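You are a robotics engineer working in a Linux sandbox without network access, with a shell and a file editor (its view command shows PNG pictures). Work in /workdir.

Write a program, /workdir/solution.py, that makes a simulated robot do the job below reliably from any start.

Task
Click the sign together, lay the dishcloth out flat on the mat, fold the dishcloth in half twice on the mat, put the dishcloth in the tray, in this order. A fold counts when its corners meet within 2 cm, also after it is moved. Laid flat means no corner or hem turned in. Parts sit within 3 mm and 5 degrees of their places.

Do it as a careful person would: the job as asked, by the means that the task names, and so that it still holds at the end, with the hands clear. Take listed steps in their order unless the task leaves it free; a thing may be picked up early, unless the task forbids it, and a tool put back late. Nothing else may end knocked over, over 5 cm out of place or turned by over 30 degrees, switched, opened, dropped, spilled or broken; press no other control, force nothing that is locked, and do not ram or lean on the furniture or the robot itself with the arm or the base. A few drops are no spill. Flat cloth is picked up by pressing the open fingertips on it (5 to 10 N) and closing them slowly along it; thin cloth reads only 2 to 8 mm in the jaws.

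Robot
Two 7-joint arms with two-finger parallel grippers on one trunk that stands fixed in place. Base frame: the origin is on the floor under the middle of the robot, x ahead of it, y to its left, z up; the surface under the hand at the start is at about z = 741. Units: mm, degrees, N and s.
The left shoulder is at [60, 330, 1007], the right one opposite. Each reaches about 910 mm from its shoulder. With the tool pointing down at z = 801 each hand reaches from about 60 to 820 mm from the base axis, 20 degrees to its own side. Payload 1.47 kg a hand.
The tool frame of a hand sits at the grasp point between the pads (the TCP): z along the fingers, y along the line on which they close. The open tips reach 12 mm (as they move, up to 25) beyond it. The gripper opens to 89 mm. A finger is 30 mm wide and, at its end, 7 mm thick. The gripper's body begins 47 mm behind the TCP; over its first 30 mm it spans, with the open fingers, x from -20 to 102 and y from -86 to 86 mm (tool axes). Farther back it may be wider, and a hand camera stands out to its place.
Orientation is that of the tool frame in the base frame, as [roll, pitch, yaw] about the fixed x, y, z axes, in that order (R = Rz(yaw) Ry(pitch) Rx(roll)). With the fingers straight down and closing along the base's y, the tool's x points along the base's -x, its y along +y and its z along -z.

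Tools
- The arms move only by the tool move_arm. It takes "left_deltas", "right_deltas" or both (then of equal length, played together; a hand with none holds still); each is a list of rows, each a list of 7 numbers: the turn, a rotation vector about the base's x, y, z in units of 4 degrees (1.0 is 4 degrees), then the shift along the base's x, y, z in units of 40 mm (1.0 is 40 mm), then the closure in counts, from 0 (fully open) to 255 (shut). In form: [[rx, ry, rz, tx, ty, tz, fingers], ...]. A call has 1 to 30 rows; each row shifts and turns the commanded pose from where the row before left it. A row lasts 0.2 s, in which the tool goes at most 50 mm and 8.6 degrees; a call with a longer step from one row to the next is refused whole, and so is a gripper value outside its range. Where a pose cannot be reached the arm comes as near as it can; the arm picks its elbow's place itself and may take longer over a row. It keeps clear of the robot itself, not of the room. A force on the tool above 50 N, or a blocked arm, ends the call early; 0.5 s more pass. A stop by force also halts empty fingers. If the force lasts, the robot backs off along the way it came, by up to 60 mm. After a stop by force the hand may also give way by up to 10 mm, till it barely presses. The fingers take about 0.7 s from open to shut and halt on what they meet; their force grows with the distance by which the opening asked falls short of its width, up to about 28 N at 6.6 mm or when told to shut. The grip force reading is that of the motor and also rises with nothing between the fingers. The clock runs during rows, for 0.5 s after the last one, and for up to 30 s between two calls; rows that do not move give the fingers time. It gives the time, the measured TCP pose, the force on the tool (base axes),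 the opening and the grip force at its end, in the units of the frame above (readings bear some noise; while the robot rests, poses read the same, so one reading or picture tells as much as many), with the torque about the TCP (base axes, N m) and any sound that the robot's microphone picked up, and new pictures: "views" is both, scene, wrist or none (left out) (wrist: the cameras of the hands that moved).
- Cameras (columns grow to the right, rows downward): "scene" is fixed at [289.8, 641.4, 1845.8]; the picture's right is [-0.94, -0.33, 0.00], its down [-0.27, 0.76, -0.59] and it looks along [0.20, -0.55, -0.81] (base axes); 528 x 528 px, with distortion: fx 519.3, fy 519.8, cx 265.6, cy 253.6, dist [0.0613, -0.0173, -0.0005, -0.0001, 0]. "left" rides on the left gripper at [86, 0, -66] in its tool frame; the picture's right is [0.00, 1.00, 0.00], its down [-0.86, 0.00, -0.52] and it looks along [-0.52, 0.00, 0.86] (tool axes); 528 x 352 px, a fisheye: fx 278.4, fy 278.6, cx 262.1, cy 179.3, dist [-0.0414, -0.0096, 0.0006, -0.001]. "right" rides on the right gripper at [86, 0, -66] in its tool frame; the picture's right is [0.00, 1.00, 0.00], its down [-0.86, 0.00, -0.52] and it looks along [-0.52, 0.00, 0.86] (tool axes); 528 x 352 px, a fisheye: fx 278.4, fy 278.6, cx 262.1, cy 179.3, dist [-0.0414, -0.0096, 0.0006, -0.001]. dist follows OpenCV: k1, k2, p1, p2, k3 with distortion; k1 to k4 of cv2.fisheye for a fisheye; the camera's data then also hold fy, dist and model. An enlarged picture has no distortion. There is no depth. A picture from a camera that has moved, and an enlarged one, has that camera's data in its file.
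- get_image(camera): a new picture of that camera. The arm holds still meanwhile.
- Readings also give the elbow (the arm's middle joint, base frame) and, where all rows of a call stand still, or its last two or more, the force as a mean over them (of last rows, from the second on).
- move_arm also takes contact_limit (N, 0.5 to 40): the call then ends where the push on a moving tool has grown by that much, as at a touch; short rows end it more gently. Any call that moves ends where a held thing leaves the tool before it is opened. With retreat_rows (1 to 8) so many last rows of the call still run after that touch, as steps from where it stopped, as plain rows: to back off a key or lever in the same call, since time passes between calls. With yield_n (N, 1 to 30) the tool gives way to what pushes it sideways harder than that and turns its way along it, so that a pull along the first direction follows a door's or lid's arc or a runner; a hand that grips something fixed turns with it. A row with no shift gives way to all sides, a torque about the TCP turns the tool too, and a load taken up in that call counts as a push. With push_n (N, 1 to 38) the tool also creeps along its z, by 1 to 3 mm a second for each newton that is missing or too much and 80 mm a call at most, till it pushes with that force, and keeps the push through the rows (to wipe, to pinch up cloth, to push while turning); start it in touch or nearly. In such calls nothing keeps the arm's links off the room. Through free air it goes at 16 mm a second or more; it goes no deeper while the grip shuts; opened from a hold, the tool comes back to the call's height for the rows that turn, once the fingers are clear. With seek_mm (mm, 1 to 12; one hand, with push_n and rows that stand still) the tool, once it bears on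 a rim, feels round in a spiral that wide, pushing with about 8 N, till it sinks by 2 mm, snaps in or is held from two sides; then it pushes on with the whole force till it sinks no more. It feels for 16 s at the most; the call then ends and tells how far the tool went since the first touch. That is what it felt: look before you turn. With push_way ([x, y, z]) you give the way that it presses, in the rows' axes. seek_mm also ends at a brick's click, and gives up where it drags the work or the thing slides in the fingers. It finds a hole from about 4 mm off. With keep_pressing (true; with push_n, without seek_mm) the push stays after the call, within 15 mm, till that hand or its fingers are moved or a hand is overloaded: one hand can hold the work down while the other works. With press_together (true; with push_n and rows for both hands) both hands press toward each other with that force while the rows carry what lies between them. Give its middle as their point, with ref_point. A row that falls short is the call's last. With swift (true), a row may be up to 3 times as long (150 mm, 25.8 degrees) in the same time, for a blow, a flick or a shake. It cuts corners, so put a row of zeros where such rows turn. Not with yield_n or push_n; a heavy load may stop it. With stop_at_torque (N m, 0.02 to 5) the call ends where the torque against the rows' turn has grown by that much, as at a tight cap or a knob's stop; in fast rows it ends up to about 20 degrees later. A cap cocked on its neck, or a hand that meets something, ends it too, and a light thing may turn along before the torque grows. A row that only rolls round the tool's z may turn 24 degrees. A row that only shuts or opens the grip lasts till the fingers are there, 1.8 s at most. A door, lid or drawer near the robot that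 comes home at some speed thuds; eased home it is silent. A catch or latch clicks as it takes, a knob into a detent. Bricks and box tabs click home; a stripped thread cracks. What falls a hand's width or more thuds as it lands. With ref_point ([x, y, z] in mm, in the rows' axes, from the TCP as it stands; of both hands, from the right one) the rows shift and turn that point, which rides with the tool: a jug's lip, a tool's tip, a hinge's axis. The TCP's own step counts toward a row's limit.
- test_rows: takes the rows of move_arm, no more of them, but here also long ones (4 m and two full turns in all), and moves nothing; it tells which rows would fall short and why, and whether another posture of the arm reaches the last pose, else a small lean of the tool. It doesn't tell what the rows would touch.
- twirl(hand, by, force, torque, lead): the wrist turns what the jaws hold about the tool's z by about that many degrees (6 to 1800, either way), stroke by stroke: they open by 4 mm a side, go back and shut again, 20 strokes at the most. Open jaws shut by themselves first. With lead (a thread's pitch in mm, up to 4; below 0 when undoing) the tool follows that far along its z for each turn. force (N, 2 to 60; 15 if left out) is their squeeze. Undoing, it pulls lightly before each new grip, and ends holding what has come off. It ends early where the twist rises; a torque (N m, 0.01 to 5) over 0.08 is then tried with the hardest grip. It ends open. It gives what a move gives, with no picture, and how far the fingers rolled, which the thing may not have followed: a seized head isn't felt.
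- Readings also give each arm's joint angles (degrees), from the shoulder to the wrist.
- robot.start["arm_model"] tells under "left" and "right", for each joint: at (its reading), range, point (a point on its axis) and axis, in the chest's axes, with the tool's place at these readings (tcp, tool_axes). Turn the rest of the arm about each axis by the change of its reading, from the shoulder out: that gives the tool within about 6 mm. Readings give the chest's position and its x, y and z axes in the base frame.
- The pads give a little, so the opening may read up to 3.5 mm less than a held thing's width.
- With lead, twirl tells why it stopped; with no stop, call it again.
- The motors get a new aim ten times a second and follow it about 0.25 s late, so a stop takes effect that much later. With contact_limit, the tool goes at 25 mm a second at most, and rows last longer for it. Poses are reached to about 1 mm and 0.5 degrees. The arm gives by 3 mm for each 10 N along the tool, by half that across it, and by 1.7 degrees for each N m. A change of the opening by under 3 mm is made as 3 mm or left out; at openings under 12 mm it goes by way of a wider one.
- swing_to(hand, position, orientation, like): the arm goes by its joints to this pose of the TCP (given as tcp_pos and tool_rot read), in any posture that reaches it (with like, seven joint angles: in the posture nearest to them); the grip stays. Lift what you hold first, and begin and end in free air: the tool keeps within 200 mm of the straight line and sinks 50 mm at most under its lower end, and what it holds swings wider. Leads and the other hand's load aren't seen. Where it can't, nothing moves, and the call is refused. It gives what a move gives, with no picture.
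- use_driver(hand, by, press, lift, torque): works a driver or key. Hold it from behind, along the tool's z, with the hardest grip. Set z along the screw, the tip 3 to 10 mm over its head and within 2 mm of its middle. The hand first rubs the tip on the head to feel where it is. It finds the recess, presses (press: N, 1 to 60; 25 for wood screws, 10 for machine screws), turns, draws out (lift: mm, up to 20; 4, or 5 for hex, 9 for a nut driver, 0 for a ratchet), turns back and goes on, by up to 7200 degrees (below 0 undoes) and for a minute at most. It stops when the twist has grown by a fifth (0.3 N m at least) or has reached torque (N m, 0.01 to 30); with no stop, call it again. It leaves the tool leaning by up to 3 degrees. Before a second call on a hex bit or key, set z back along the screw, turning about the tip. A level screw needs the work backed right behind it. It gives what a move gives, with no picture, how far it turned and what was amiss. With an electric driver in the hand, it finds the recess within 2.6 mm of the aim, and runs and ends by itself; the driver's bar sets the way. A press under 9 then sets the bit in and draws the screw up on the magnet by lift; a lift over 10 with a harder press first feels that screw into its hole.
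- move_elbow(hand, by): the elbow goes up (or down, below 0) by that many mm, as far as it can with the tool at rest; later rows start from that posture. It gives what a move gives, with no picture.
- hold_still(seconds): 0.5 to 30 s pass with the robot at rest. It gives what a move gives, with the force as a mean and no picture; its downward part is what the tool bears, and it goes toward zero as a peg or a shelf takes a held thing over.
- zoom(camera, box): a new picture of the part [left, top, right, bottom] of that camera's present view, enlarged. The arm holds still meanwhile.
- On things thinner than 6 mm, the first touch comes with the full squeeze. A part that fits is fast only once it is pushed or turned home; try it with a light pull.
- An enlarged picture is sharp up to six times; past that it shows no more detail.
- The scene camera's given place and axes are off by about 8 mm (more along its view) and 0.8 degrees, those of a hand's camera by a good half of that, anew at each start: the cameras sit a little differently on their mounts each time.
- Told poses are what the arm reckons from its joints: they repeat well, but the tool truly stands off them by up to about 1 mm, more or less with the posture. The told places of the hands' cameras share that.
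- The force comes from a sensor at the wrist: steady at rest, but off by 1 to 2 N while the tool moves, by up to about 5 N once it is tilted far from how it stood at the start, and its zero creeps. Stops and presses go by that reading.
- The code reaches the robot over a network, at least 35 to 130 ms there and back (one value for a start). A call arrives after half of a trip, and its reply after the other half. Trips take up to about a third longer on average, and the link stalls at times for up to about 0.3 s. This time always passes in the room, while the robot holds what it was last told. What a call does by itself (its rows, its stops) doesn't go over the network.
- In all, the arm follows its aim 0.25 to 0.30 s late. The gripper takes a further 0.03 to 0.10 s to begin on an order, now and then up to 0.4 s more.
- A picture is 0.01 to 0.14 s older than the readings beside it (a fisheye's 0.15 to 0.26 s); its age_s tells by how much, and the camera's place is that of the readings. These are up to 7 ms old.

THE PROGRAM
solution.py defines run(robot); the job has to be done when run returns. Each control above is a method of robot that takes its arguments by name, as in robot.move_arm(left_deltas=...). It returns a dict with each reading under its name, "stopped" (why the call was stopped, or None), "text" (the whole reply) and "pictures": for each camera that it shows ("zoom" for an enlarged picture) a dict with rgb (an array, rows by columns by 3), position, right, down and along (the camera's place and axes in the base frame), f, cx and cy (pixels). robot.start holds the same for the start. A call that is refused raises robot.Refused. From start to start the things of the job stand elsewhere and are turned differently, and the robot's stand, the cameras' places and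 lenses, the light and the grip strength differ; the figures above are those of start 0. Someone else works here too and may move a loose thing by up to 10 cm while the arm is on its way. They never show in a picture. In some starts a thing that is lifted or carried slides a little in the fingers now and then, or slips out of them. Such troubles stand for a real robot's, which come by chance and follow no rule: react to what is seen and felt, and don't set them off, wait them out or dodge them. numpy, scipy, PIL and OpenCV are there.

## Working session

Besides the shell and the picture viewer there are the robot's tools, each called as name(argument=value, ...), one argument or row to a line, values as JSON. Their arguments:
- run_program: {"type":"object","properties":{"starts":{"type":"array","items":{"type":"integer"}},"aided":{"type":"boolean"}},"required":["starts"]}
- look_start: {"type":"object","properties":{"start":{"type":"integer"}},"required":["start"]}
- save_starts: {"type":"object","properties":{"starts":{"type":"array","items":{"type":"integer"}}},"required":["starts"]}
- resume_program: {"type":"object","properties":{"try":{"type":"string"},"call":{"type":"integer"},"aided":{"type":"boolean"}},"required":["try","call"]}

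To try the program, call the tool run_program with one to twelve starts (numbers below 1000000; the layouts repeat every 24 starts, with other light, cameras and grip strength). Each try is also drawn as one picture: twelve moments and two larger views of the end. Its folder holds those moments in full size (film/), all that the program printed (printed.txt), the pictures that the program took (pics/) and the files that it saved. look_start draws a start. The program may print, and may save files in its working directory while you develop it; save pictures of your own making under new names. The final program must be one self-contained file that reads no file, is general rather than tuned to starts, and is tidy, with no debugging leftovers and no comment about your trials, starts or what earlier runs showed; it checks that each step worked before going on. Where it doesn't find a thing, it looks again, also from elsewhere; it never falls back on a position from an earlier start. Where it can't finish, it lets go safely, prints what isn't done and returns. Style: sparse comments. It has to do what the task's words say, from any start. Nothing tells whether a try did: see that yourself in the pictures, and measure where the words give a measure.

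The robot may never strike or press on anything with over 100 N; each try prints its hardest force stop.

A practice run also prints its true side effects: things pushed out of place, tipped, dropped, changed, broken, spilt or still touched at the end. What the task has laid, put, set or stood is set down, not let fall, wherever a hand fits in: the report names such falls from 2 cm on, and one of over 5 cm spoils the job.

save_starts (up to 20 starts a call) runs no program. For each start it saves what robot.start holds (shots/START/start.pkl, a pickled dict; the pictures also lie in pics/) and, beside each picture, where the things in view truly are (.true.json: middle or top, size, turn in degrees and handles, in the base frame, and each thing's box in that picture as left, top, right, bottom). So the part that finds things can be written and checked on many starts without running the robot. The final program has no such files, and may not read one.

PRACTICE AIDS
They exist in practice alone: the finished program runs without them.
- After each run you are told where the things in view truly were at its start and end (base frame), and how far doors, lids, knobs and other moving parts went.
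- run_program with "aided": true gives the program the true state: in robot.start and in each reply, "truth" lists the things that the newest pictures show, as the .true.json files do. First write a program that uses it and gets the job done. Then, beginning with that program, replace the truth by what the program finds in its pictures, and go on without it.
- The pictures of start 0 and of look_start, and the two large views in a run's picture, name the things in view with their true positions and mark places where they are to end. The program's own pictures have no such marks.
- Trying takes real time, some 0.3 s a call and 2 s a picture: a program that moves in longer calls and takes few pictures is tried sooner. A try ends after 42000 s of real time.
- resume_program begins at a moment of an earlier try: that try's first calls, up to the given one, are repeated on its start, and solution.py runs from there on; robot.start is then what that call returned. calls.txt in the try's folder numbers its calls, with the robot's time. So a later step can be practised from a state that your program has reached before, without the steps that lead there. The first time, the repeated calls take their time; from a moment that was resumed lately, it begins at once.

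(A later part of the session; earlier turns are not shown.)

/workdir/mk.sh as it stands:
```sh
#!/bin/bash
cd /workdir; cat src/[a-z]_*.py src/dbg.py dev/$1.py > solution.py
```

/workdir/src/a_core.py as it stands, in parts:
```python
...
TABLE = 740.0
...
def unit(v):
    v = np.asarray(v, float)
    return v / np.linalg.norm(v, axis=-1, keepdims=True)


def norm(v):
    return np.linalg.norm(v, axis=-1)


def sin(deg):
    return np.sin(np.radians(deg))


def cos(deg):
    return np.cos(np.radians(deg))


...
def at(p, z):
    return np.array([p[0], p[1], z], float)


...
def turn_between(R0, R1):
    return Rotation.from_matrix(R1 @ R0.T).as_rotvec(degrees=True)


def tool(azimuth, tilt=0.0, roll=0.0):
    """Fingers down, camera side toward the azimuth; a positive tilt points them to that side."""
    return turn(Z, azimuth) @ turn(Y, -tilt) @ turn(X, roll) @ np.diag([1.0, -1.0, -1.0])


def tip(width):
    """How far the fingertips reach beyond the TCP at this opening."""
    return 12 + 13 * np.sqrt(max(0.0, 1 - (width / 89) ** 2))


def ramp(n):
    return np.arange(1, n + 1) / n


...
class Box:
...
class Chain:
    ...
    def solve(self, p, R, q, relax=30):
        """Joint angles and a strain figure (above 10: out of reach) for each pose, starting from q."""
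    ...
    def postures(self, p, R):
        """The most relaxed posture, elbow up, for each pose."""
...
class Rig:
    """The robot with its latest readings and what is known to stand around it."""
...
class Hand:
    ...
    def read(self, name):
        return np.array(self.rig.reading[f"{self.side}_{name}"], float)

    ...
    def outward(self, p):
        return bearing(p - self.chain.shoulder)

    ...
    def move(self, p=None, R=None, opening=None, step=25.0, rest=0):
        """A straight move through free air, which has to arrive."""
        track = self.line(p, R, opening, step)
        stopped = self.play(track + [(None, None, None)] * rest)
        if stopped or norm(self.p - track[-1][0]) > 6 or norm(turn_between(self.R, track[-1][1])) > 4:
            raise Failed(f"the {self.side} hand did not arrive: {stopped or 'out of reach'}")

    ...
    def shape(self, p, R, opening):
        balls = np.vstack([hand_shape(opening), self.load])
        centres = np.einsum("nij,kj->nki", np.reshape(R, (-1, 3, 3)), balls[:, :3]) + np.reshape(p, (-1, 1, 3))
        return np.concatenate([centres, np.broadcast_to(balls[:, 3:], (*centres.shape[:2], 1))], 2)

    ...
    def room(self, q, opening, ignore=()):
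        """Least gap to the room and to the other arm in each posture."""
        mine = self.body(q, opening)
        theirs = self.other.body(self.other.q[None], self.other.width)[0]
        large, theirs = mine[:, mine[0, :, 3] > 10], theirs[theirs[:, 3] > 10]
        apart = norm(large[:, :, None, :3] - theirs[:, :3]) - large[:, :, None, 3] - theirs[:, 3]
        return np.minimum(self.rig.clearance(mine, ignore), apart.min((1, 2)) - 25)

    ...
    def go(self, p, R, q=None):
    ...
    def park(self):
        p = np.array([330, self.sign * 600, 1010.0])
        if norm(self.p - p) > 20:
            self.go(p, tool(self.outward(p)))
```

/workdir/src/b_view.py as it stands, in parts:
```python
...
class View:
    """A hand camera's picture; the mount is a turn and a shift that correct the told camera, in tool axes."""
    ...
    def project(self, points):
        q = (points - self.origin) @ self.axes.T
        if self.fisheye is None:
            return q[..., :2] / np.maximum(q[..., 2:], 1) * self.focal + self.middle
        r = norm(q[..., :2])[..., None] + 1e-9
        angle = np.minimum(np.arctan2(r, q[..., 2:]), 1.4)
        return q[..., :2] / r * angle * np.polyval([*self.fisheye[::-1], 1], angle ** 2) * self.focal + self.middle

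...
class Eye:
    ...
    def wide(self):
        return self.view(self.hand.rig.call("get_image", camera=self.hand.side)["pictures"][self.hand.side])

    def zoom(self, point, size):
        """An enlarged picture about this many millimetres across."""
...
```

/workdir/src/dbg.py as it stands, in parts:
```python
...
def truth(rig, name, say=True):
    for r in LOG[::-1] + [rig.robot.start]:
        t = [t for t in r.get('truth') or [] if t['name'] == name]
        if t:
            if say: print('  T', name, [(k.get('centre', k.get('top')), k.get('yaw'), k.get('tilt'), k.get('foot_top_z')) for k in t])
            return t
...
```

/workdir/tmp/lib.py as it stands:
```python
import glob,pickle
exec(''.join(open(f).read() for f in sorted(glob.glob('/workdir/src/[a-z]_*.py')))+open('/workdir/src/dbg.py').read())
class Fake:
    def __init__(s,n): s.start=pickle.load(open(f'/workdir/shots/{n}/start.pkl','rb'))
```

View /workdir/tmp/a.png

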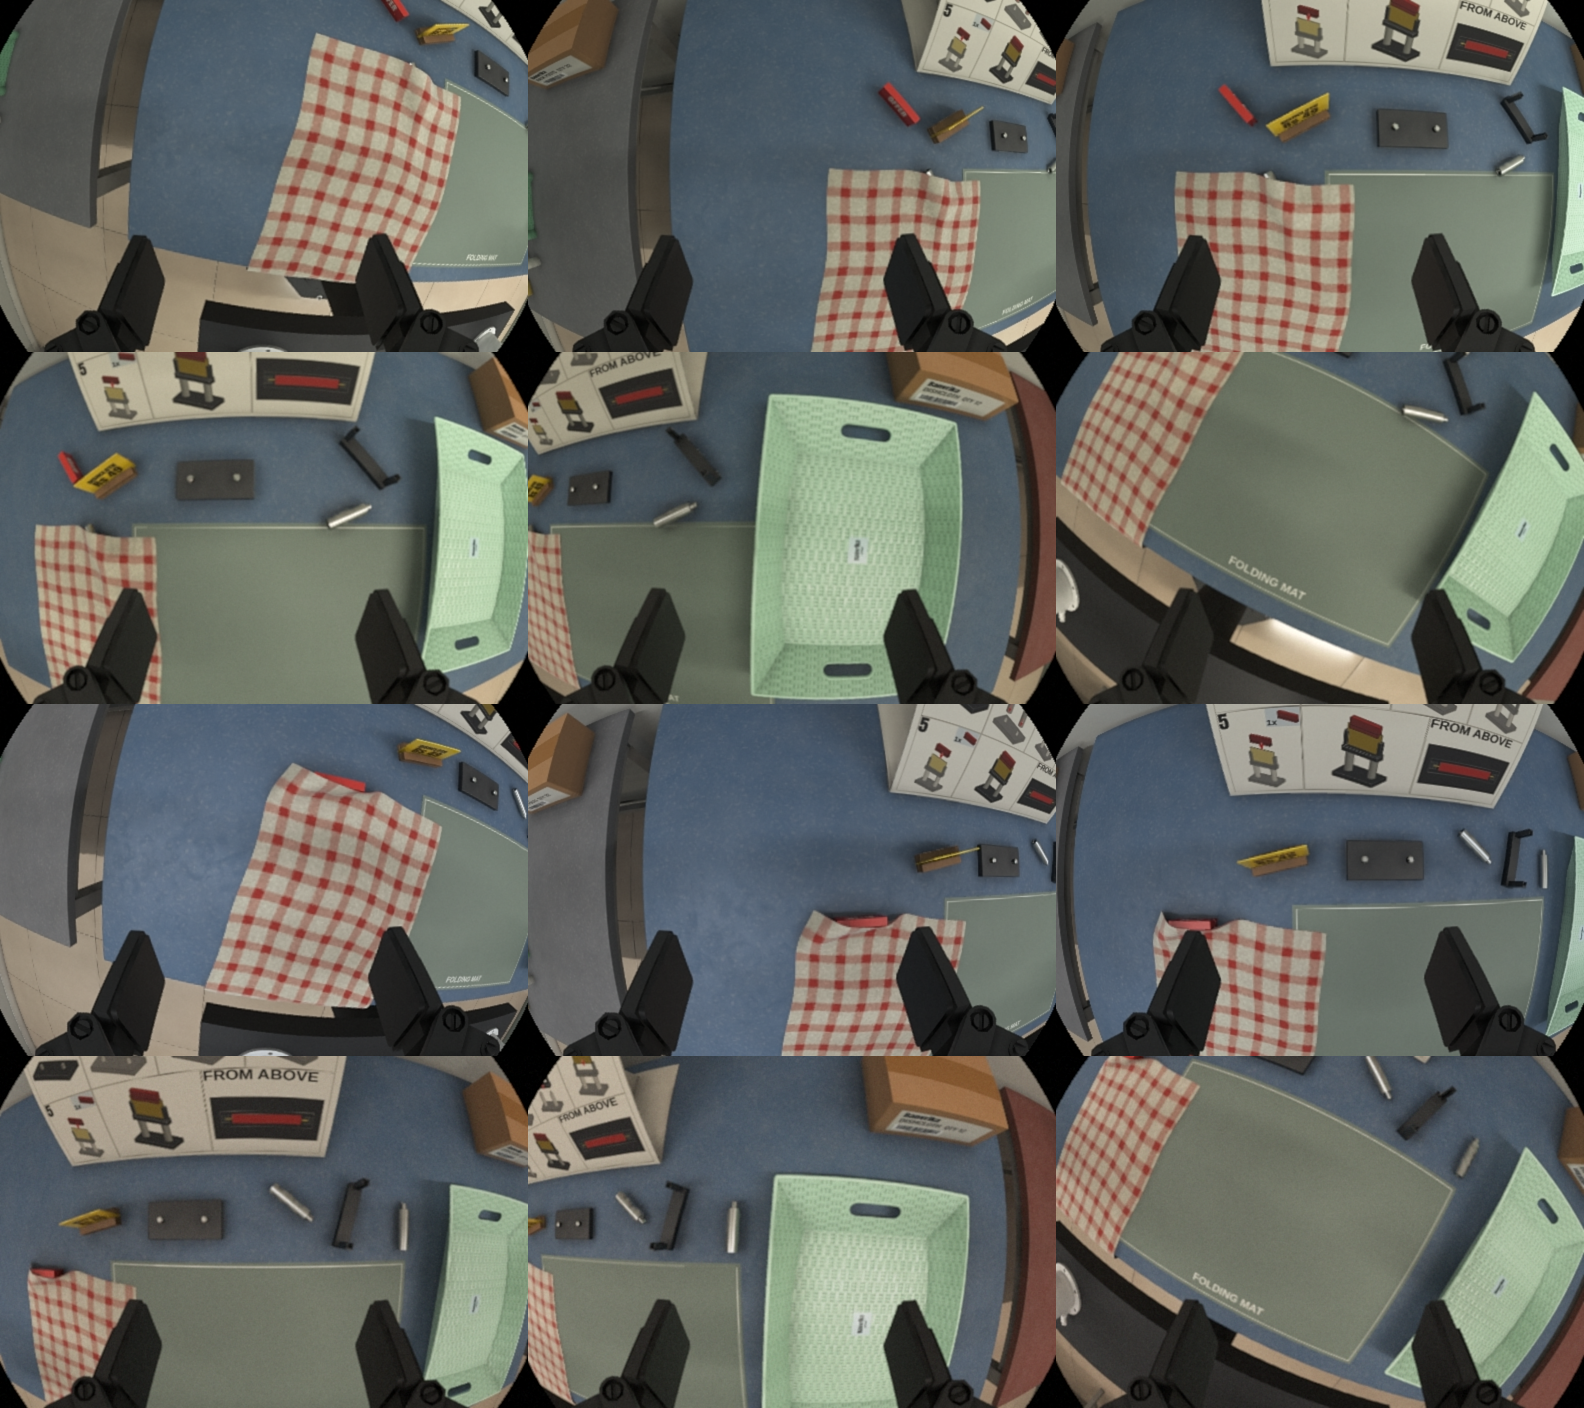

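View /workdir/tmp/b.png

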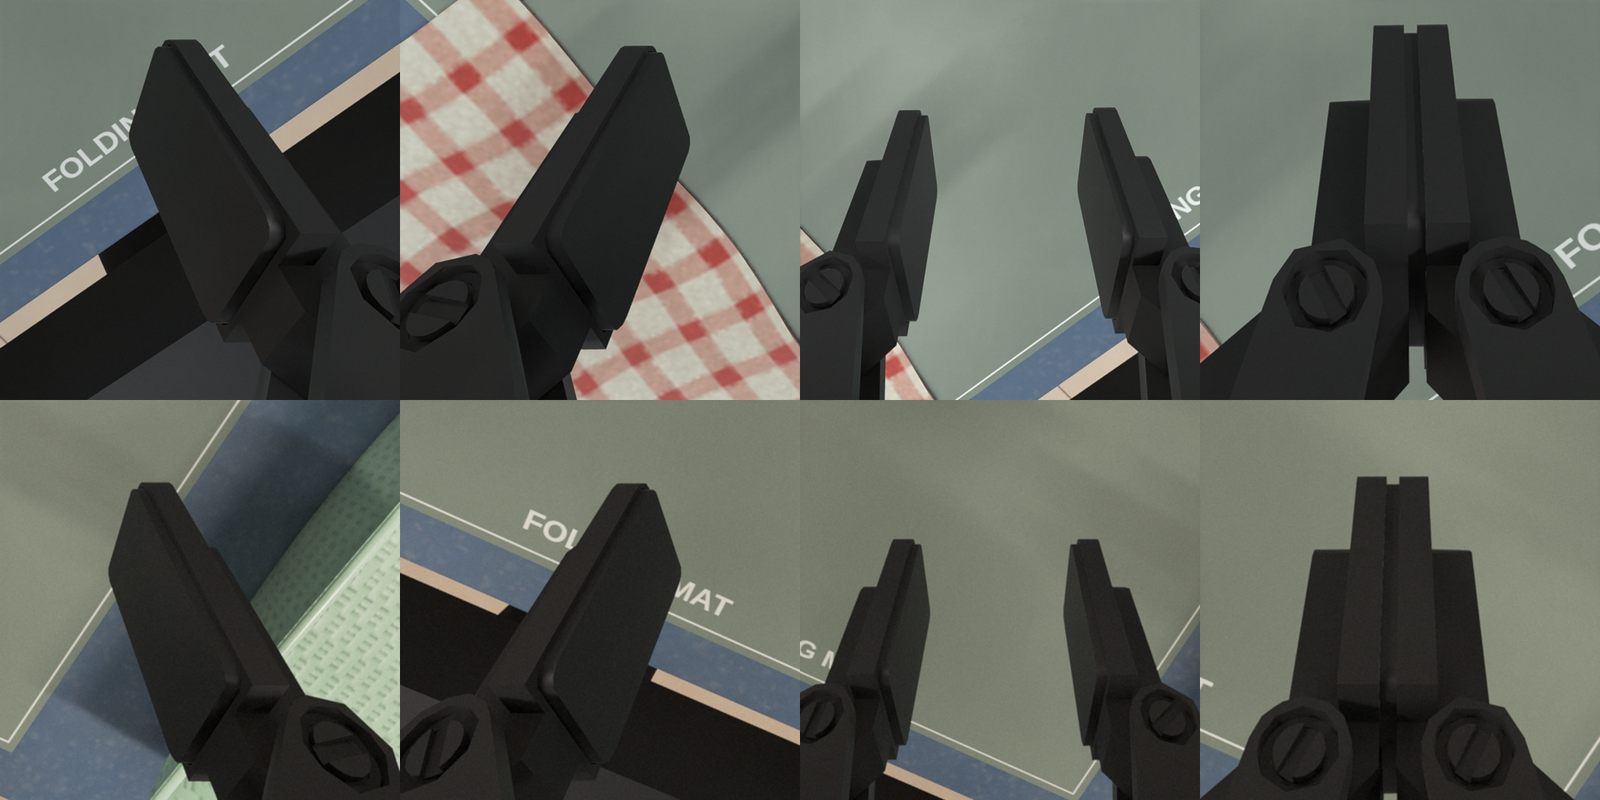

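```bash
cd /workdir; cat >> tmp/lib.py <<'EOF'
def survey(n):
    d=glob.glob(f'/workdir/runs/04[45]_start{n+24}/out.pkl')[0]; o=pickle.load(open(d,'rb'))
    T={}
    for t in o.pop('truth'): T.setdefault(t['name'],[]).append(t)
    return {k:View(*v) for k,v in o.items()},T
def save(name,ims,cols,W=1600):
    ims=[np.clip(i,0,255).astype(np.uint8) for i in ims]; ims=[cv2.cvtColor(i,cv2.COLOR_GRAY2RGB) if i.ndim==2 else i for i in ims]
    h=max(i.shape[0] for i in ims); w=max(i.shape[1] for i in ims); out=np.zeros((h*((len(ims)+cols-1)//cols),w*cols,3),np.uint8)
    for k,i in enumerate(ims): out[h*(k//cols):,w*(k%cols):][:i.shape[0],:i.shape[1]]=i
    if out.shape[1]>W: out=cv2.resize(out,(W,out.shape[0]*W//out.shape[1]),interpolation=cv2.INTER_AREA)
    cv2.imwrite('/workdir/tmp/'+name,out[...,::-1])
EOF
cat > tmp/t.py <<'EOF'
exec(open('/workdir/tmp/lib.py').read())
def col(v,P,r=3):
    u=v.project(np.array(P,float)).round().astype(int)
    if (u<r).any() or (u>v.size-r-1).any(): return np.full(3,np.nan)
    return np.median(v.rgb[u[1]-r:u[1]+r+1,u[0]-r:u[0]+r+1].reshape(-1,3),0)
def f(c): return np.array([np.log(c[0]/c[1]),np.log(c[2]/c[1]),np.log(c[1])])
rows={}
for n in range(24):
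    V,T=survey(n); M=np.array(T['mat'][0]['top'])
    for side,ks in (('left',(0,1,2)),('right',(0,1,2))):
        tabs=[]
        for k in ks:
            v=V[side,'survey',k]; c=v.rgb.reshape(-1,3)+1; m=(np.log(c[:,2]/c[:,0])>.3)&(c[:,2]>45); tabs.append(f(np.median(c[m],0)))
        tab=np.mean(tabs,0); rows.setdefault('table abs',[]).append(tab); 
        for t in tabs: rows.setdefault('table',[]).append(t-tab)
        v=V[side,'survey',2 if side=='left' else 0]; tb=tabs[2 if side=='left' else 0]
        P={'mat':M+[100,-20,0],'foot':M+[225,100,14]}
        if side=='right': P['tray']=T['show tray'][0]['top']+np.array([60,-40,0])
        for k,p in P.items(): rows.setdefault(k,[]).append(f(col(v,p))-tb)
        rows.setdefault('finger',[]).append(f(col(v,v.p+v.R@[0,44.5,0]))-tb)
        rows.setdefault('noise',[]).append([np.std(np.diff(v.rgb[300:330,240:280,i],axis=1))/1.414 for i in range(3)])
for k,r in rows.items():
    r=np.array(r); print(k,'mean',np.nanmean(r,0),'sd',np.nanstd(r,0),'min',np.nanmin(r,0),'max',np.nanmax(r,0))
EOF
python3 tmp/t.py
```

```text
table abs mean [-0.18  0.16  4.52] sd [0.02 0.02 0.1 ] min [-0.22  0.11  4.35] max [-0.14  0.23  4.74]
table mean [ 0.  0. -0.] sd [0.   0.   0.05] min [-0.01 -0.01 -0.11] max [0.01 0.02 0.14]
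mat mean [ 0.12 -0.26  0.13] sd [0.04 0.02 0.43] min [ 0.07 -0.29 -1.27] max [ 0.25 -0.2   0.51]
foot mean [ 0.2  -0.19 -0.33] sd [0.02 0.02 0.11] min [ 0.17 -0.22 -0.61] max [ 0.23 -0.15 -0.06]
finger mean [ 0.21 -0.24 -0.87] sd [0.04 0.02 0.14] min [ 0.1  -0.29 -1.13] max [ 0.28 -0.19 -0.18]
noise mean [2.31 2.61 2.45] sd [1.95 2.35 2.11] min [0.54 0.56 0.55] max [7.64 8.56 7.55]
tray mean [ 0.02 -0.31  0.77] sd [0.02 0.02 0.08] min [-0.03 -0.34  0.53] max [ 0.06 -0.27  0.93]
numpy/_core/fromnumeric.py:3860: RuntimeWarning: Mean of empty slice.
  return _methods._mean(a, axis=axis, dtype=dtype,
numpy/_core/_methods.py:136: RuntimeWarning: invalid value encountered in divide
  ret = um.true_divide(
```

```bash
cd /workdir; cat > src/c_fit.py <<'EOF'
# ---------------------------------------------------------------- outlines

def block(x, y, z):
    return np.array(list(itertools.product(x, y, z)), float)


def barrel(rings, x=0.0):
    """A convex body of revolution about z, from (radius, height) pairs."""
    return np.array([(x + r * cos(a), r * sin(a), z) for r, z in rings for a in range(0, 360, 15)])


def fingers(width):
    w, t = width / 2, tip(width)
    plate = block((-15, 15), (w + 1.7, w + 7), (t - 40, t))
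    back = block((-11, 11), (w + 7, w + 14), (t - 40, t - 13))
    pad = block((-14, 14), (w, w + 1.7), (t - 38, t - 0.5))
    return [piece * (1, side, 1) for piece in (plate, back, pad) for side in (1, -1)]


def knuckles(width):
    w, t = width / 2, tip(width)
    piece = np.vstack([block((-17, 17), (w - 1, w + 20), (t - 50, t - 33)), block((-17, 17), (w + 30, w + 60), (t - 80, t - 66)),
                       block((-17, 17), (max(w - 16, 0),), (t - 80,))])
    return [piece, piece * (1, -1, 1)]


def placed(pieces, p, R):
    return [piece @ R.T + p for piece in pieces]


def stencil(view, pieces, margin=0.0):
    """The pixels that convex pieces cover, grown by a margin in pixels."""
    mask = np.zeros(view.rgb.shape[:2], np.uint8)
    for piece in pieces:
        hull = cv2.convexHull(np.clip(view.project(piece) * 8, -30000, 30000).round().astype(np.int32))
        cv2.fillConvexPoly(mask, hull, 1, shift=3)
    return cv2.distanceTransform(1 - mask, cv2.DIST_L2, 3) <= margin


def own_hand(view, margin):
    return stencil(view, placed(fingers(view.width) + knuckles(view.width), view.p, view.R), margin)


def sample(image, pixels):
    pixels = np.asarray(pixels, np.float32)
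    flat = pixels.reshape(len(pixels), -1, 2)
    values = cv2.remap(image.astype(np.float32), flat, None, cv2.INTER_LINEAR, borderMode=cv2.BORDER_REPLICATE)
    return values.reshape(pixels.shape[:-1] + image.shape[2:])


def outline(view, pieces, hidden, spacing):
    """Points on the visible outline of convex pieces, and the outward normals in the picture."""
    flat = [view.project(piece).astype(np.float32) for piece in pieces]
    orders = [cv2.convexHull(corners, returnPoints=False)[:, 0] for corners in flat]
    points, normals = [], []
    for i, (piece, order) in enumerate(zip(pieces, orders)):
        for a, b in zip(order, np.roll(order, -1)):
            n = int(norm(piece[b] - piece[a]) / spacing + 0.6)
            along = flat[i][b] - flat[i][a]
            if n == 0 or norm(along) < 1.5:
                continue
            for point in piece[a] + (piece[b] - piece[a]) * (ramp(n) - 0.5 / n)[:, None]:
                pixel = view.project(point)
                if (pixel < 3).any() or (pixel > view.size - 4).any() or hidden[int(pixel[1]), int(pixel[0])]:
                    continue
                normal = unit([along[1], -along[0]])
                outside = tuple(map(float, pixel + 2 * normal))
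                if all(j == i or cv2.pointPolygonTest(flat[j][orders[j]], outside, False) < 0 for j in range(len(pieces))):
                    points.append(point)
                    normals.append(normal)
    return np.reshape(points, (-1, 3)), np.reshape(normals, (-1, 2))


def edges(likeness, pixels, normals, reach):
    """Offset and height of the steepest fall in likeness along each normal."""
    t = np.arange(-int(reach) - 4, int(reach) + 5)
    across = normals[:, None, None, ::-1] * (1, -1) * np.array([-2, 0, 2])[:, None]
    profile = sample(likeness, pixels[:, None, None] + normals[:, None, None] * t[:, None, None] + across).mean(2)
    fall = (profile[:, :-6] + 2 * profile[:, 1:-5] + 2 * profile[:, 2:-4]
            - 2 * profile[:, 4:-2] - 2 * profile[:, 5:-1] - profile[:, 6:]) / 5
    t = t[3:-3]
    best = 1 + (fall * (1 - 0.3 * (t / t[-1]) ** 2))[:, 1:-1].argmax(1)
    a, b, c = (fall[np.arange(len(best)), best + k] for k in (-1, 0, 1))
    return t[best] + np.clip((a - c) / (2 * np.minimum(a - 2 * b + c, -1e-6)), -1, 1), b


def fit(sights, p, R, freedom, reaches=(6, 4, 2, 1, 0.7), contrast=0.12, spacing=1.5):
    """Moves a model till its outline lies on the edges in the pictures.

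    A sight is (view, likeness, hidden pixels, pieces); freedom is how far the model may be expected to shift and turn
    along its own axes. Returns the pose and the share of the outline that an edge confirms.
    """
    freedom, state, support = np.array(freedom, float), np.zeros(6), 0.0

    def pose(v):
        return p + R @ (v[:3] * freedom[:3]), R @ Rotation.from_rotvec(v[3:] * freedom[3:], degrees=True).as_matrix()

    for reach in reaches:
        p1, R1 = pose(state)
        found, heights = [], []
        for view, likeness, hidden, pieces in sights:
            points, normals = outline(view, placed(pieces, p1, R1), hidden, spacing)
            if len(points):
                scale = view.focal[0] / norm(points - view.origin)
                offsets, height = edges(likeness, view.project(points), normals, max(2, reach * scale.mean()))
                found.append((view, (points - p1) @ R1, view.project(points) + normals * offsets[:, None], normals / scale[:, None]))
                heights.append(height)
        if sum(map(len, heights)) < 12:
            return p1, R1, 0.0
        heights = np.concatenate(heights)
        weights = np.clip(heights / contrast - 0.5, 0, 1)

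        def misses(v):
            p2, R2 = pose(v)
            return np.concatenate([((view.project(local @ R2.T + p2) - target) * normal).sum(1) for view, local, target, normal in found])

        for _ in range(4):
            miss = misses(state)
            J = np.stack([(misses(state + 1e-3 * d) - miss) / 1e-3 for d in np.eye(6)], 1)
            weight = weights / (1 + (miss / (0.3 * reach)) ** 2) ** 2 / (0.6 * reach) ** 2
            state = state - np.linalg.solve(J.T @ (J * weight[:, None]) + np.eye(6), J.T @ (weight * miss) + state)
        support = np.mean((np.abs(misses(state)) < reach) & (heights > contrast))
    return *pose(state), support
EOF
cat > dev/e35.py <<'EOF'
def run(robot):
    rig=Rig(robot); L,Rr=rig.hands; out={}
    def keep(k,v): out[k]=(v.picture,v.p,v.R,v.width)
    Rr.park()
    for h in (L,Rr):
        R=tool(0,31); h.go(h.eye.pose(at((640,h.sign*130),TABLE),R,390),R); h.eye.wide()
        M=np.array(truth(rig,'mat',False)[0]['top']); F=at(M+[225,100,0],750)
        rig.obstacles={'leaflet':[Box(F+[190,20,130],np.eye(3),(200,460,270))],'parts':[Box(F+[0,0,20],np.eye(3),(220,900,90))]}
        P=M+[50,-60,0]; R=tool(h.outward(P),15); h.go(P+Z*110,R)
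        for s in (1,-1): keep((h.side,'finger',89,s),h.eye.zoom(h.p+h.R@[0,s*46,0],60))
        for w in (45,0):
            h.move(opening=w,rest=3); keep((h.side,'finger',w,0),h.eye.zoom(h.p+h.R@[0,0,8],90 if w else 60))
        h.move(opening=89,rest=2)
        things=[('sign foot',F)]+[(n,np.array(t['centre'])) for n in (('offer card','header clip') if h is L else ('card frame','sign post')) for t in truth(rig,n,False) or []]
        for name,C in things:
            az=h.outward(C); k=0
            for a,tilt,dist in ((az,40,230),(-90*h.sign,25,210),(az+50*h.sign,50,200),(az-40*h.sign,60,200),(az,20,260))[:5 if name=='sign foot' else 3]:
                R=tool(a,tilt); p=h.eye.pose(C,R,dist,8); (q,),(s,)=h.chain.postures(p,R)
                if s>4 or h.room(q[None],89)[0]<10: continue
                h.go(p,R,q); keep((h.side,name,tuple(C),k),h.eye.zoom(C,150 if name=='sign foot' else 120)); k+=1
        h.park()
    pickle.dump(out,open('out.pkl','wb'))
EOF
./mk.sh e35
```

```text
(no output)
```

run_program(
  starts=[48,51,53,55,58,61,65,68],
  aided=true,
)

```text
start 48: the program ran to its end; ended at 96 s after 69 calls; force stops 0; side effects: none; picture: runs/046_start48/film.png
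truly, at the start (base frame, mm): card frame middle [678.0, -317.0, 769.0], turned -164.0 degrees; offer card middle [693.0, 149.0, 778.0], turned -87.0 degrees; header clip middle [689.0, 272.0, 755.0], turned 82.0 degrees; sign post middle [685.0, -209.0, 749.0], turned 176.0 degrees; sign post middle [670.0, -111.0, 749.0], turned 98.0 degrees; dishcloth middle [458.0, 253.0, 739.0], its own corners [[316.0, 462.0, 741.0], [273.0, 199.0, 674.0], [592.0, 52.0, 742.0], [691.0, 315.0, 741.0]], 100% lying open; mat top [490.0, -100.0, 741.0], turned -90.0 degrees; show tray top [545.0, -543.0, 744.0], turned -80.0 degrees; tray middle [545.0, -543.0, 771.0], turned -80.0 degrees; card block middle [691.0, 149.0, 750.0], turned -87.0 degrees; sign foot middle [715.0, 0.0, 752.0], turned -90.0 degrees
truly, at the end (base frame, mm): card frame middle [678.0, -317.0, 769.0], turned -164.0 degrees; offer card middle [693.0, 149.0, 778.0], turned -87.0 degrees; header clip middle [689.0, 272.0, 755.0], turned 82.0 degrees; sign post middle [685.0, -209.0, 749.0], turned 176.0 degrees; sign post middle [670.0, -111.0, 749.0], turned 98.0 degrees; dishcloth middle [458.0, 253.0, 739.0], its own corners [[316.0, 462.0, 741.0], [273.0, 199.0, 674.0], [592.0, 52.0, 742.0], [691.0, 315.0, 741.0]], 100% lying open; mat top [490.0, -100.0, 741.0], turned -90.0 degrees; show tray top [545.0, -543.0, 744.0], turned -80.0 degrees; tray middle [545.0, -543.0, 771.0], turned -80.0 degrees

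start 51: the program ran to its end; ended at 84 s after 63 calls; force stops 0; side effects: none; picture: runs/046_start51/film.png
truly, at the start (base frame, mm): card frame middle [620.0, -316.0, 769.0], turned -156.0 degrees; offer card middle [679.0, 106.0, 778.0], turned -88.0 degrees; header clip middle [637.0, 122.0, 755.0], turned -90.0 degrees; sign post middle [657.0, -143.0, 749.0], turned 165.0 degrees; sign post middle [663.0, -226.0, 749.0], turned -94.0 degrees; dishcloth middle [408.0, 213.0, 740.0], its own corners [[218.0, 345.0, 702.0], [217.0, 64.0, 725.0], [614.0, 87.0, 741.0], [593.0, 368.0, 741.0]], 100% lying open; mat top [440.0, -150.0, 741.0], turned -90.0 degrees; show tray top [544.0, -545.0, 744.0], turned -101.0 degrees; tray middle [544.0, -545.0, 771.0], turned -101.0 degrees
truly, at the end (base frame, mm): card frame middle [620.0, -316.0, 769.0], turned -156.0 degrees; offer card middle [679.0, 106.0, 778.0], turned -88.0 degrees; header clip middle [637.0, 122.0, 755.0], turned -90.0 degrees; sign post middle [657.0, -143.0, 749.0], turned 165.0 degrees; sign post middle [663.0, -226.0, 749.0], turned -94.0 degrees; dishcloth middle [408.0, 213.0, 740.0], its own corners [[218.0, 345.0, 702.0], [217.0, 64.0, 725.0], [614.0, 87.0, 741.0], [593.0, 368.0, 741.0]], 100% lying open; mat top [440.0, -150.0, 741.0], turned -90.0 degrees; show tray top [544.0, -545.0, 744.0], turned -101.0 degrees; tray middle [544.0, -545.0, 771.0], turned -101.0 degrees

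start 53: the program ran to its end; ended at 86 s after 66 calls; force stops 0; side effects: none; picture: runs/046_start53/film.png
truly, at the start (base frame, mm): card frame middle [683.0, -55.0, 768.0], turned -178.0 degrees; offer card middle [697.0, 162.0, 778.0], turned -103.0 degrees; header clip middle [634.0, 251.0, 755.0], turned 95.0 degrees; sign post middle [738.0, -223.0, 749.0], turned 125.0 degrees; sign post middle [677.0, -166.0, 749.0], turned -86.0 degrees; dishcloth middle [400.0, 307.0, 739.0], its own corners [[221.0, 406.0, 675.0], [227.0, 132.0, 738.0], [622.0, 213.0, 741.0], [561.0, 488.0, 741.0]], 100% lying open; mat top [440.0, -50.0, 741.0], turned -90.0 degrees; show tray top [524.0, -487.0, 744.0], turned -81.0 degrees; card block middle [696.0, 162.0, 750.0], turned -103.0 degrees; sign foot middle [665.0, 50.0, 752.0], turned -90.0 degrees
truly, at the end (base frame, mm): card frame middle [683.0, -55.0, 768.0], turned -178.0 degrees; offer card middle [697.0, 162.0, 778.0], turned -103.0 degrees; header clip middle [634.0, 251.0, 755.0], turned 95.0 degrees; sign post middle [738.0, -223.0, 749.0], turned 125.0 degrees; sign post middle [677.0, -166.0, 749.0], turned -86.0 degrees; dishcloth middle [400.0, 307.0, 739.0], its own corners [[221.0, 406.0, 675.0], [227.0, 132.0, 738.0], [622.0, 213.0, 741.0], [561.0, 488.0, 741.0]], 100% lying open; mat top [440.0, -50.0, 741.0], turned -90.0 degrees; show tray top [524.0, -487.0, 744.0], turned -81.0 degrees; tray middle [524.0, -487.0, 771.0], turned -81.0 degrees

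start 55: the program ran to its end; ended at 107 s after 76 calls; force stops 0; side effects: none; picture: runs/046_start55/film.png
truly, at the start (base frame, mm): card frame middle [712.0, -244.0, 768.0], turned 175.0 degrees; offer card middle [581.0, 219.0, 778.0], turned -60.0 degrees; header clip middle [592.0, 334.0, 755.0], turned -137.0 degrees; sign post middle [651.0, -147.0, 749.0], turned -98.0 degrees; sign post middle [597.0, -94.0, 749.0], turned 95.0 degrees; dishcloth middle [361.0, 337.0, 739.0], its own corners [[212.0, 542.0, 741.0], [173.0, 276.0, 679.0], [502.0, 141.0, 742.0], [592.0, 407.0, 741.0]], 100% lying open; mat top [390.0, -50.0, 741.0], turned -90.0 degrees; show tray top [499.0, -434.0, 744.0], turned -95.0 degrees; card block middle [579.0, 218.0, 750.0], turned -60.0 degrees; sign foot middle [615.0, 50.0, 752.0], turned -90.0 degrees; tray middle [499.0, -434.0, 771.0], turned -95.0 degrees
truly, at the end (base frame, mm): card frame middle [712.0, -244.0, 768.0], turned 175.0 degrees; offer card middle [581.0, 219.0, 778.0], turned -60.0 degrees; header clip middle [592.0, 334.0, 755.0], turned -137.0 degrees; sign post middle [651.0, -147.0, 749.0], turned -98.0 degrees; sign post middle [597.0, -94.0, 749.0], turned 95.0 degrees; dishcloth middle [361.0, 337.0, 739.0], its own corners [[212.0, 542.0, 741.0], [173.0, 276.0, 679.0], [502.0, 141.0, 742.0], [592.0, 407.0, 741.0]], 100% lying open; mat top [390.0, -50.0, 741.0], turned -90.0 degrees; show tray top [499.0, -434.0, 744.0], turned -95.0 degrees; tray middle [499.0, -434.0, 771.0], turned -95.0 degrees

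start 58: the program ran to its end; ended at 100 s after 69 calls; force stops 0; side effects: none; picture: runs/046_start58/film.png
truly, at the start (base frame, mm): card frame middle [700.0, -240.0, 768.0], turned -79.0 degrees; offer card middle [743.0, 162.0, 778.0], turned -100.0 degrees; header clip middle [721.0, 269.0, 755.0], turned -3.0 degrees; sign post middle [676.0, -98.0, 750.0], turned -20.0 degrees; sign post middle [767.0, -70.0, 749.0], turned 109.0 degrees; dishcloth middle [461.0, 312.0, 740.0], its own corners [[267.0, 431.0, 698.0], [274.0, 153.0, 736.0], [673.0, 198.0, 741.0], [637.0, 477.0, 741.0]], 100% lying open; mat top [490.0, -50.0, 741.0], turned -90.0 degrees; show tray top [592.0, -472.0, 744.0], turned -91.0 degrees; tray middle [592.0, -472.0, 771.0], turned -91.0 degrees
truly, at the end (base frame, mm): card frame middle [700.0, -240.0, 768.0], turned -79.0 degrees; offer card middle [743.0, 162.0, 778.0], turned -100.0 degrees; header clip middle [721.0, 269.0, 755.0], turned -3.0 degrees; sign post middle [676.0, -98.0, 750.0], turned -20.0 degrees; sign post middle [767.0, -70.0, 749.0], turned 109.0 degrees; dishcloth middle [461.0, 312.0, 740.0], its own corners [[267.0, 431.0, 698.0], [274.0, 153.0, 736.0], [673.0, 198.0, 741.0], [637.0, 477.0, 741.0]], 100% lying open; mat top [490.0, -50.0, 741.0], turned -90.0 degrees; show tray top [592.0, -472.0, 744.0], turned -91.0 degrees; tray middle [592.0, -472.0, 771.0], turned -91.0 degrees

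start 61: the program ran to its end; ended at 91 s after 64 calls; force stops 0; side effects: none; picture: runs/046_start61/film.png
truly, at the start (base frame, mm): card frame middle [709.0, -202.0, 768.0], turned -128.0 degrees; offer card middle [615.0, 223.0, 778.0], turned -64.0 degrees; sign post middle [599.0, -66.0, 775.0], turned -109.0 degrees; sign post middle [591.0, -142.0, 749.0], turned -141.0 degrees; dishcloth middle [373.0, 349.0, 742.0], its own corners [[222.0, 549.0, 741.0], [165.0, 282.0, 697.0], [521.0, 160.0, 742.0], [585.0, 426.0, 751.0]], 100% lying open; mat top [390.0, -50.0, 741.0], turned -90.0 degrees; show tray top [501.0, -437.0, 744.0], turned -84.0 degrees; card block middle [613.0, 223.0, 750.0], turned -64.0 degrees; sign foot middle [615.0, 50.0, 752.0], turned -90.0 degrees
truly, at the end (base frame, mm): card frame middle [709.0, -202.0, 768.0], turned -128.0 degrees; offer card middle [615.0, 223.0, 778.0], turned -64.0 degrees; sign post middle [599.0, -66.0, 775.0], turned -109.0 degrees; sign post middle [591.0, -142.0, 749.0], turned -141.0 degrees; dishcloth middle [373.0, 349.0, 742.0], its own corners [[222.0, 549.0, 741.0], [165.0, 282.0, 697.0], [521.0, 160.0, 742.0], [585.0, 426.0, 751.0]], 100% lying open; mat top [390.0, -50.0, 741.0], turned -90.0 degrees; show tray top [501.0, -437.0, 744.0], turned -84.0 degrees; tray middle [501.0, -437.0, 771.0], turned -84.0 degrees

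start 65: the program ran to its end; ended at 93 s after 68 calls; force stops 0; side effects: none; picture: runs/046_start65/film.png
truly, at the start (base frame, mm): card frame middle [640.0, -146.0, 769.0], turned -168.0 degrees; offer card middle [687.0, 216.0, 778.0], turned -70.0 degrees; header clip middle [717.0, 326.0, 755.0], turned -90.0 degrees; sign post middle [650.0, -49.0, 749.0], turned 162.0 degrees; sign post middle [723.0, -103.0, 749.0], turned -98.0 degrees; dishcloth middle [384.0, 328.0, 736.0], its own corners [[231.0, 485.0, 689.0], [228.0, 206.0, 674.0], [569.0, 178.0, 742.0], [584.0, 459.0, 741.0]], 92% lying open; mat top [440.0, 0.0, 741.0], turned -90.0 degrees; show tray top [495.0, -425.0, 744.0], turned -99.0 degrees; tray middle [495.0, -425.0, 771.0], turned -99.0 degrees
truly, at the end (base frame, mm): card frame middle [640.0, -146.0, 769.0], turned -168.0 degrees; offer card middle [687.0, 216.0, 778.0], turned -70.0 degrees; header clip middle [717.0, 326.0, 755.0], turned -90.0 degrees; sign post middle [650.0, -49.0, 749.0], turned 162.0 degrees; sign post middle [723.0, -103.0, 749.0], turned -98.0 degrees; dishcloth middle [384.0, 328.0, 736.0], its own corners [[231.0, 485.0, 689.0], [228.0, 206.0, 674.0], [569.0, 178.0, 742.0], [584.0, 459.0, 741.0]], 92% lying open; mat top [440.0, 0.0, 741.0], turned -90.0 degrees; show tray top [495.0, -425.0, 744.0], turned -99.0 degrees; tray middle [495.0, -425.0, 771.0], turned -99.0 degrees

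start 68: the program ran to its end; ended at 83 s after 63 calls; force stops 0; side effects: none; picture: runs/046_start68/film.png
truly, at the start (base frame, mm): card frame middle [681.0, -186.0, 768.0], turned -6.0 degrees; offer card middle [641.0, 204.0, 778.0], turned -94.0 degrees; header clip middle [622.0, 384.0, 755.0], turned 91.0 degrees; sign post middle [790.0, -135.0, 749.0], turned 11.0 degrees; sign post middle [662.0, -80.0, 749.0], turned 113.0 degrees; dishcloth middle [410.0, 331.0, 740.0], its own corners [[216.0, 466.0, 708.0], [216.0, 185.0, 727.0], [615.0, 202.0, 741.0], [599.0, 483.0, 741.0]], 100% lying open; mat top [440.0, -50.0, 741.0], turned -90.0 degrees; show tray top [522.0, -482.0, 744.0], turned -93.0 degrees; sign foot middle [665.0, 50.0, 752.0], turned -90.0 degrees; card block middle [639.0, 204.0, 750.0], turned -94.0 degrees; tray middle [522.0, -482.0, 771.0], turned -93.0 degrees
truly, at the end (base frame, mm): card frame middle [681.0, -186.0, 768.0], turned -6.0 degrees; offer card middle [641.0, 204.0, 778.0], turned -94.0 degrees; header clip middle [622.0, 384.0, 755.0], turned 91.0 degrees; sign post middle [790.0, -135.0, 749.0], turned 11.0 degrees; sign post middle [662.0, -80.0, 749.0], turned 113.0 degrees; dishcloth middle [410.0, 331.0, 740.0], its own corners [[216.0, 466.0, 708.0], [216.0, 185.0, 727.0], [615.0, 202.0, 741.0], [599.0, 483.0, 741.0]], 100% lying open; mat top [440.0, -50.0, 741.0], turned -90.0 degrees; show tray top [522.0, -482.0, 744.0], turned -93.0 degrees; tray middle [522.0, -482.0, 771.0], turned -93.0 degrees
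```

```bash
cd /workdir; cat >> tmp/lib.py <<'EOF'
def closeups(n):
    o=pickle.load(open(f'/workdir/runs/046_start{n}/out.pkl','rb')); return {k:View(*v) for k,v in o.items()}
def overlay(v,pieces,hidden=None,g=.6,sp=1.5):
    im=(255*(v.rgb/255)**g).astype(np.uint8).copy()
    pts,nr=outline(v,pieces,np.zeros(im.shape[:2],bool) if hidden is None else hidden,sp)
    for u in v.project(pts): cv2.circle(im,tuple((u*8).round().astype(int).tolist()),9,(255,255,0),-1,shift=3)
    return im
def dark(v): return -np.log(cv2.GaussianBlur(v.rgb[...,2],(0,0),.8)+12)
EOF
cat > tmp/t.py <<'EOF'
exec(open('/workdir/tmp/lib.py').read())
ims=[]
for n in (48,51,53,55):
  V=closeups(n)
  for side in ('left','right'):
    vs=[v for k,v in V.items() if k[0]==side and k[1]=='finger']
    p,R=vs[0].p,vs[0].R; t0=time.time()
    for it,reaches in enumerate(((9,6,4,2),(1.5,1,.6,.4))):
        S=[(v,dark(v),stencil(v,placed(knuckles(v.width),p,R),3),fingers(v.width)) for v in vs]
        p,R,sup=fit(S,p,R,[4,4,4,.6,.6,.6],reaches,.25)
    print(n,side,[v.width for v in vs],vs[0].R.T@(p-vs[0].p),vs[0].R.T@turn_between(vs[0].R,R),sup,time.time()-t0)
    if n==48: ims+=[overlay(v,placed(s[3],p,R),s[2]) for v,s in zip(vs,S)]
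save('a.png',ims,4)
EOF
python3 tmp/t.py
```

```text
48 left [88.8, 88.8, 45.1, 0.0] [-6.92 -5.84  4.6 ] [-0.08  0.11  0.22] 0.5994152046783626 0.3041849136352539
48 right [88.8, 88.8, 45.1, 0.0] [ 1.38 -0.52  2.42] [-0.04  0.36  0.07] 0.5467836257309941 0.3119490146636963
51 left [88.8, 88.8, 44.8, 0.0] [-1.02 -0.58 -1.42] [-0.11  0.26 -0.62] 0.4144927536231884 0.298811674118042
51 right [88.8, 88.8, 45.2, 0.0] [ 0.21 -2.   -0.77] [-0.18  0.08  0.09] 0.5578034682080925 0.30360841751098633
53 left [88.8, 88.8, 44.9, 0.0] [-1.31  0.25  5.41] [ 0.11  0.02 -0.1 ] 0.4823529411764706 0.30269813537597656
53 right [88.8, 88.8, 44.9, 0.0] [ 7.37  2.22 -3.06] [-0.09  0.32  0.15] 0.5190615835777126 0.30165839195251465
55 left [88.8, 88.8, 44.9, 0.0] [-5.33 -0.51  2.24] [0.19 0.18 0.09] 0.55 0.29416728019714355
55 right [88.8, 88.8, 44.9, 0.0] [ 0.22  0.79 -4.58] [-0.03  0.2  -0.5 ] 0.5494186046511628 0.2975654602050781
```

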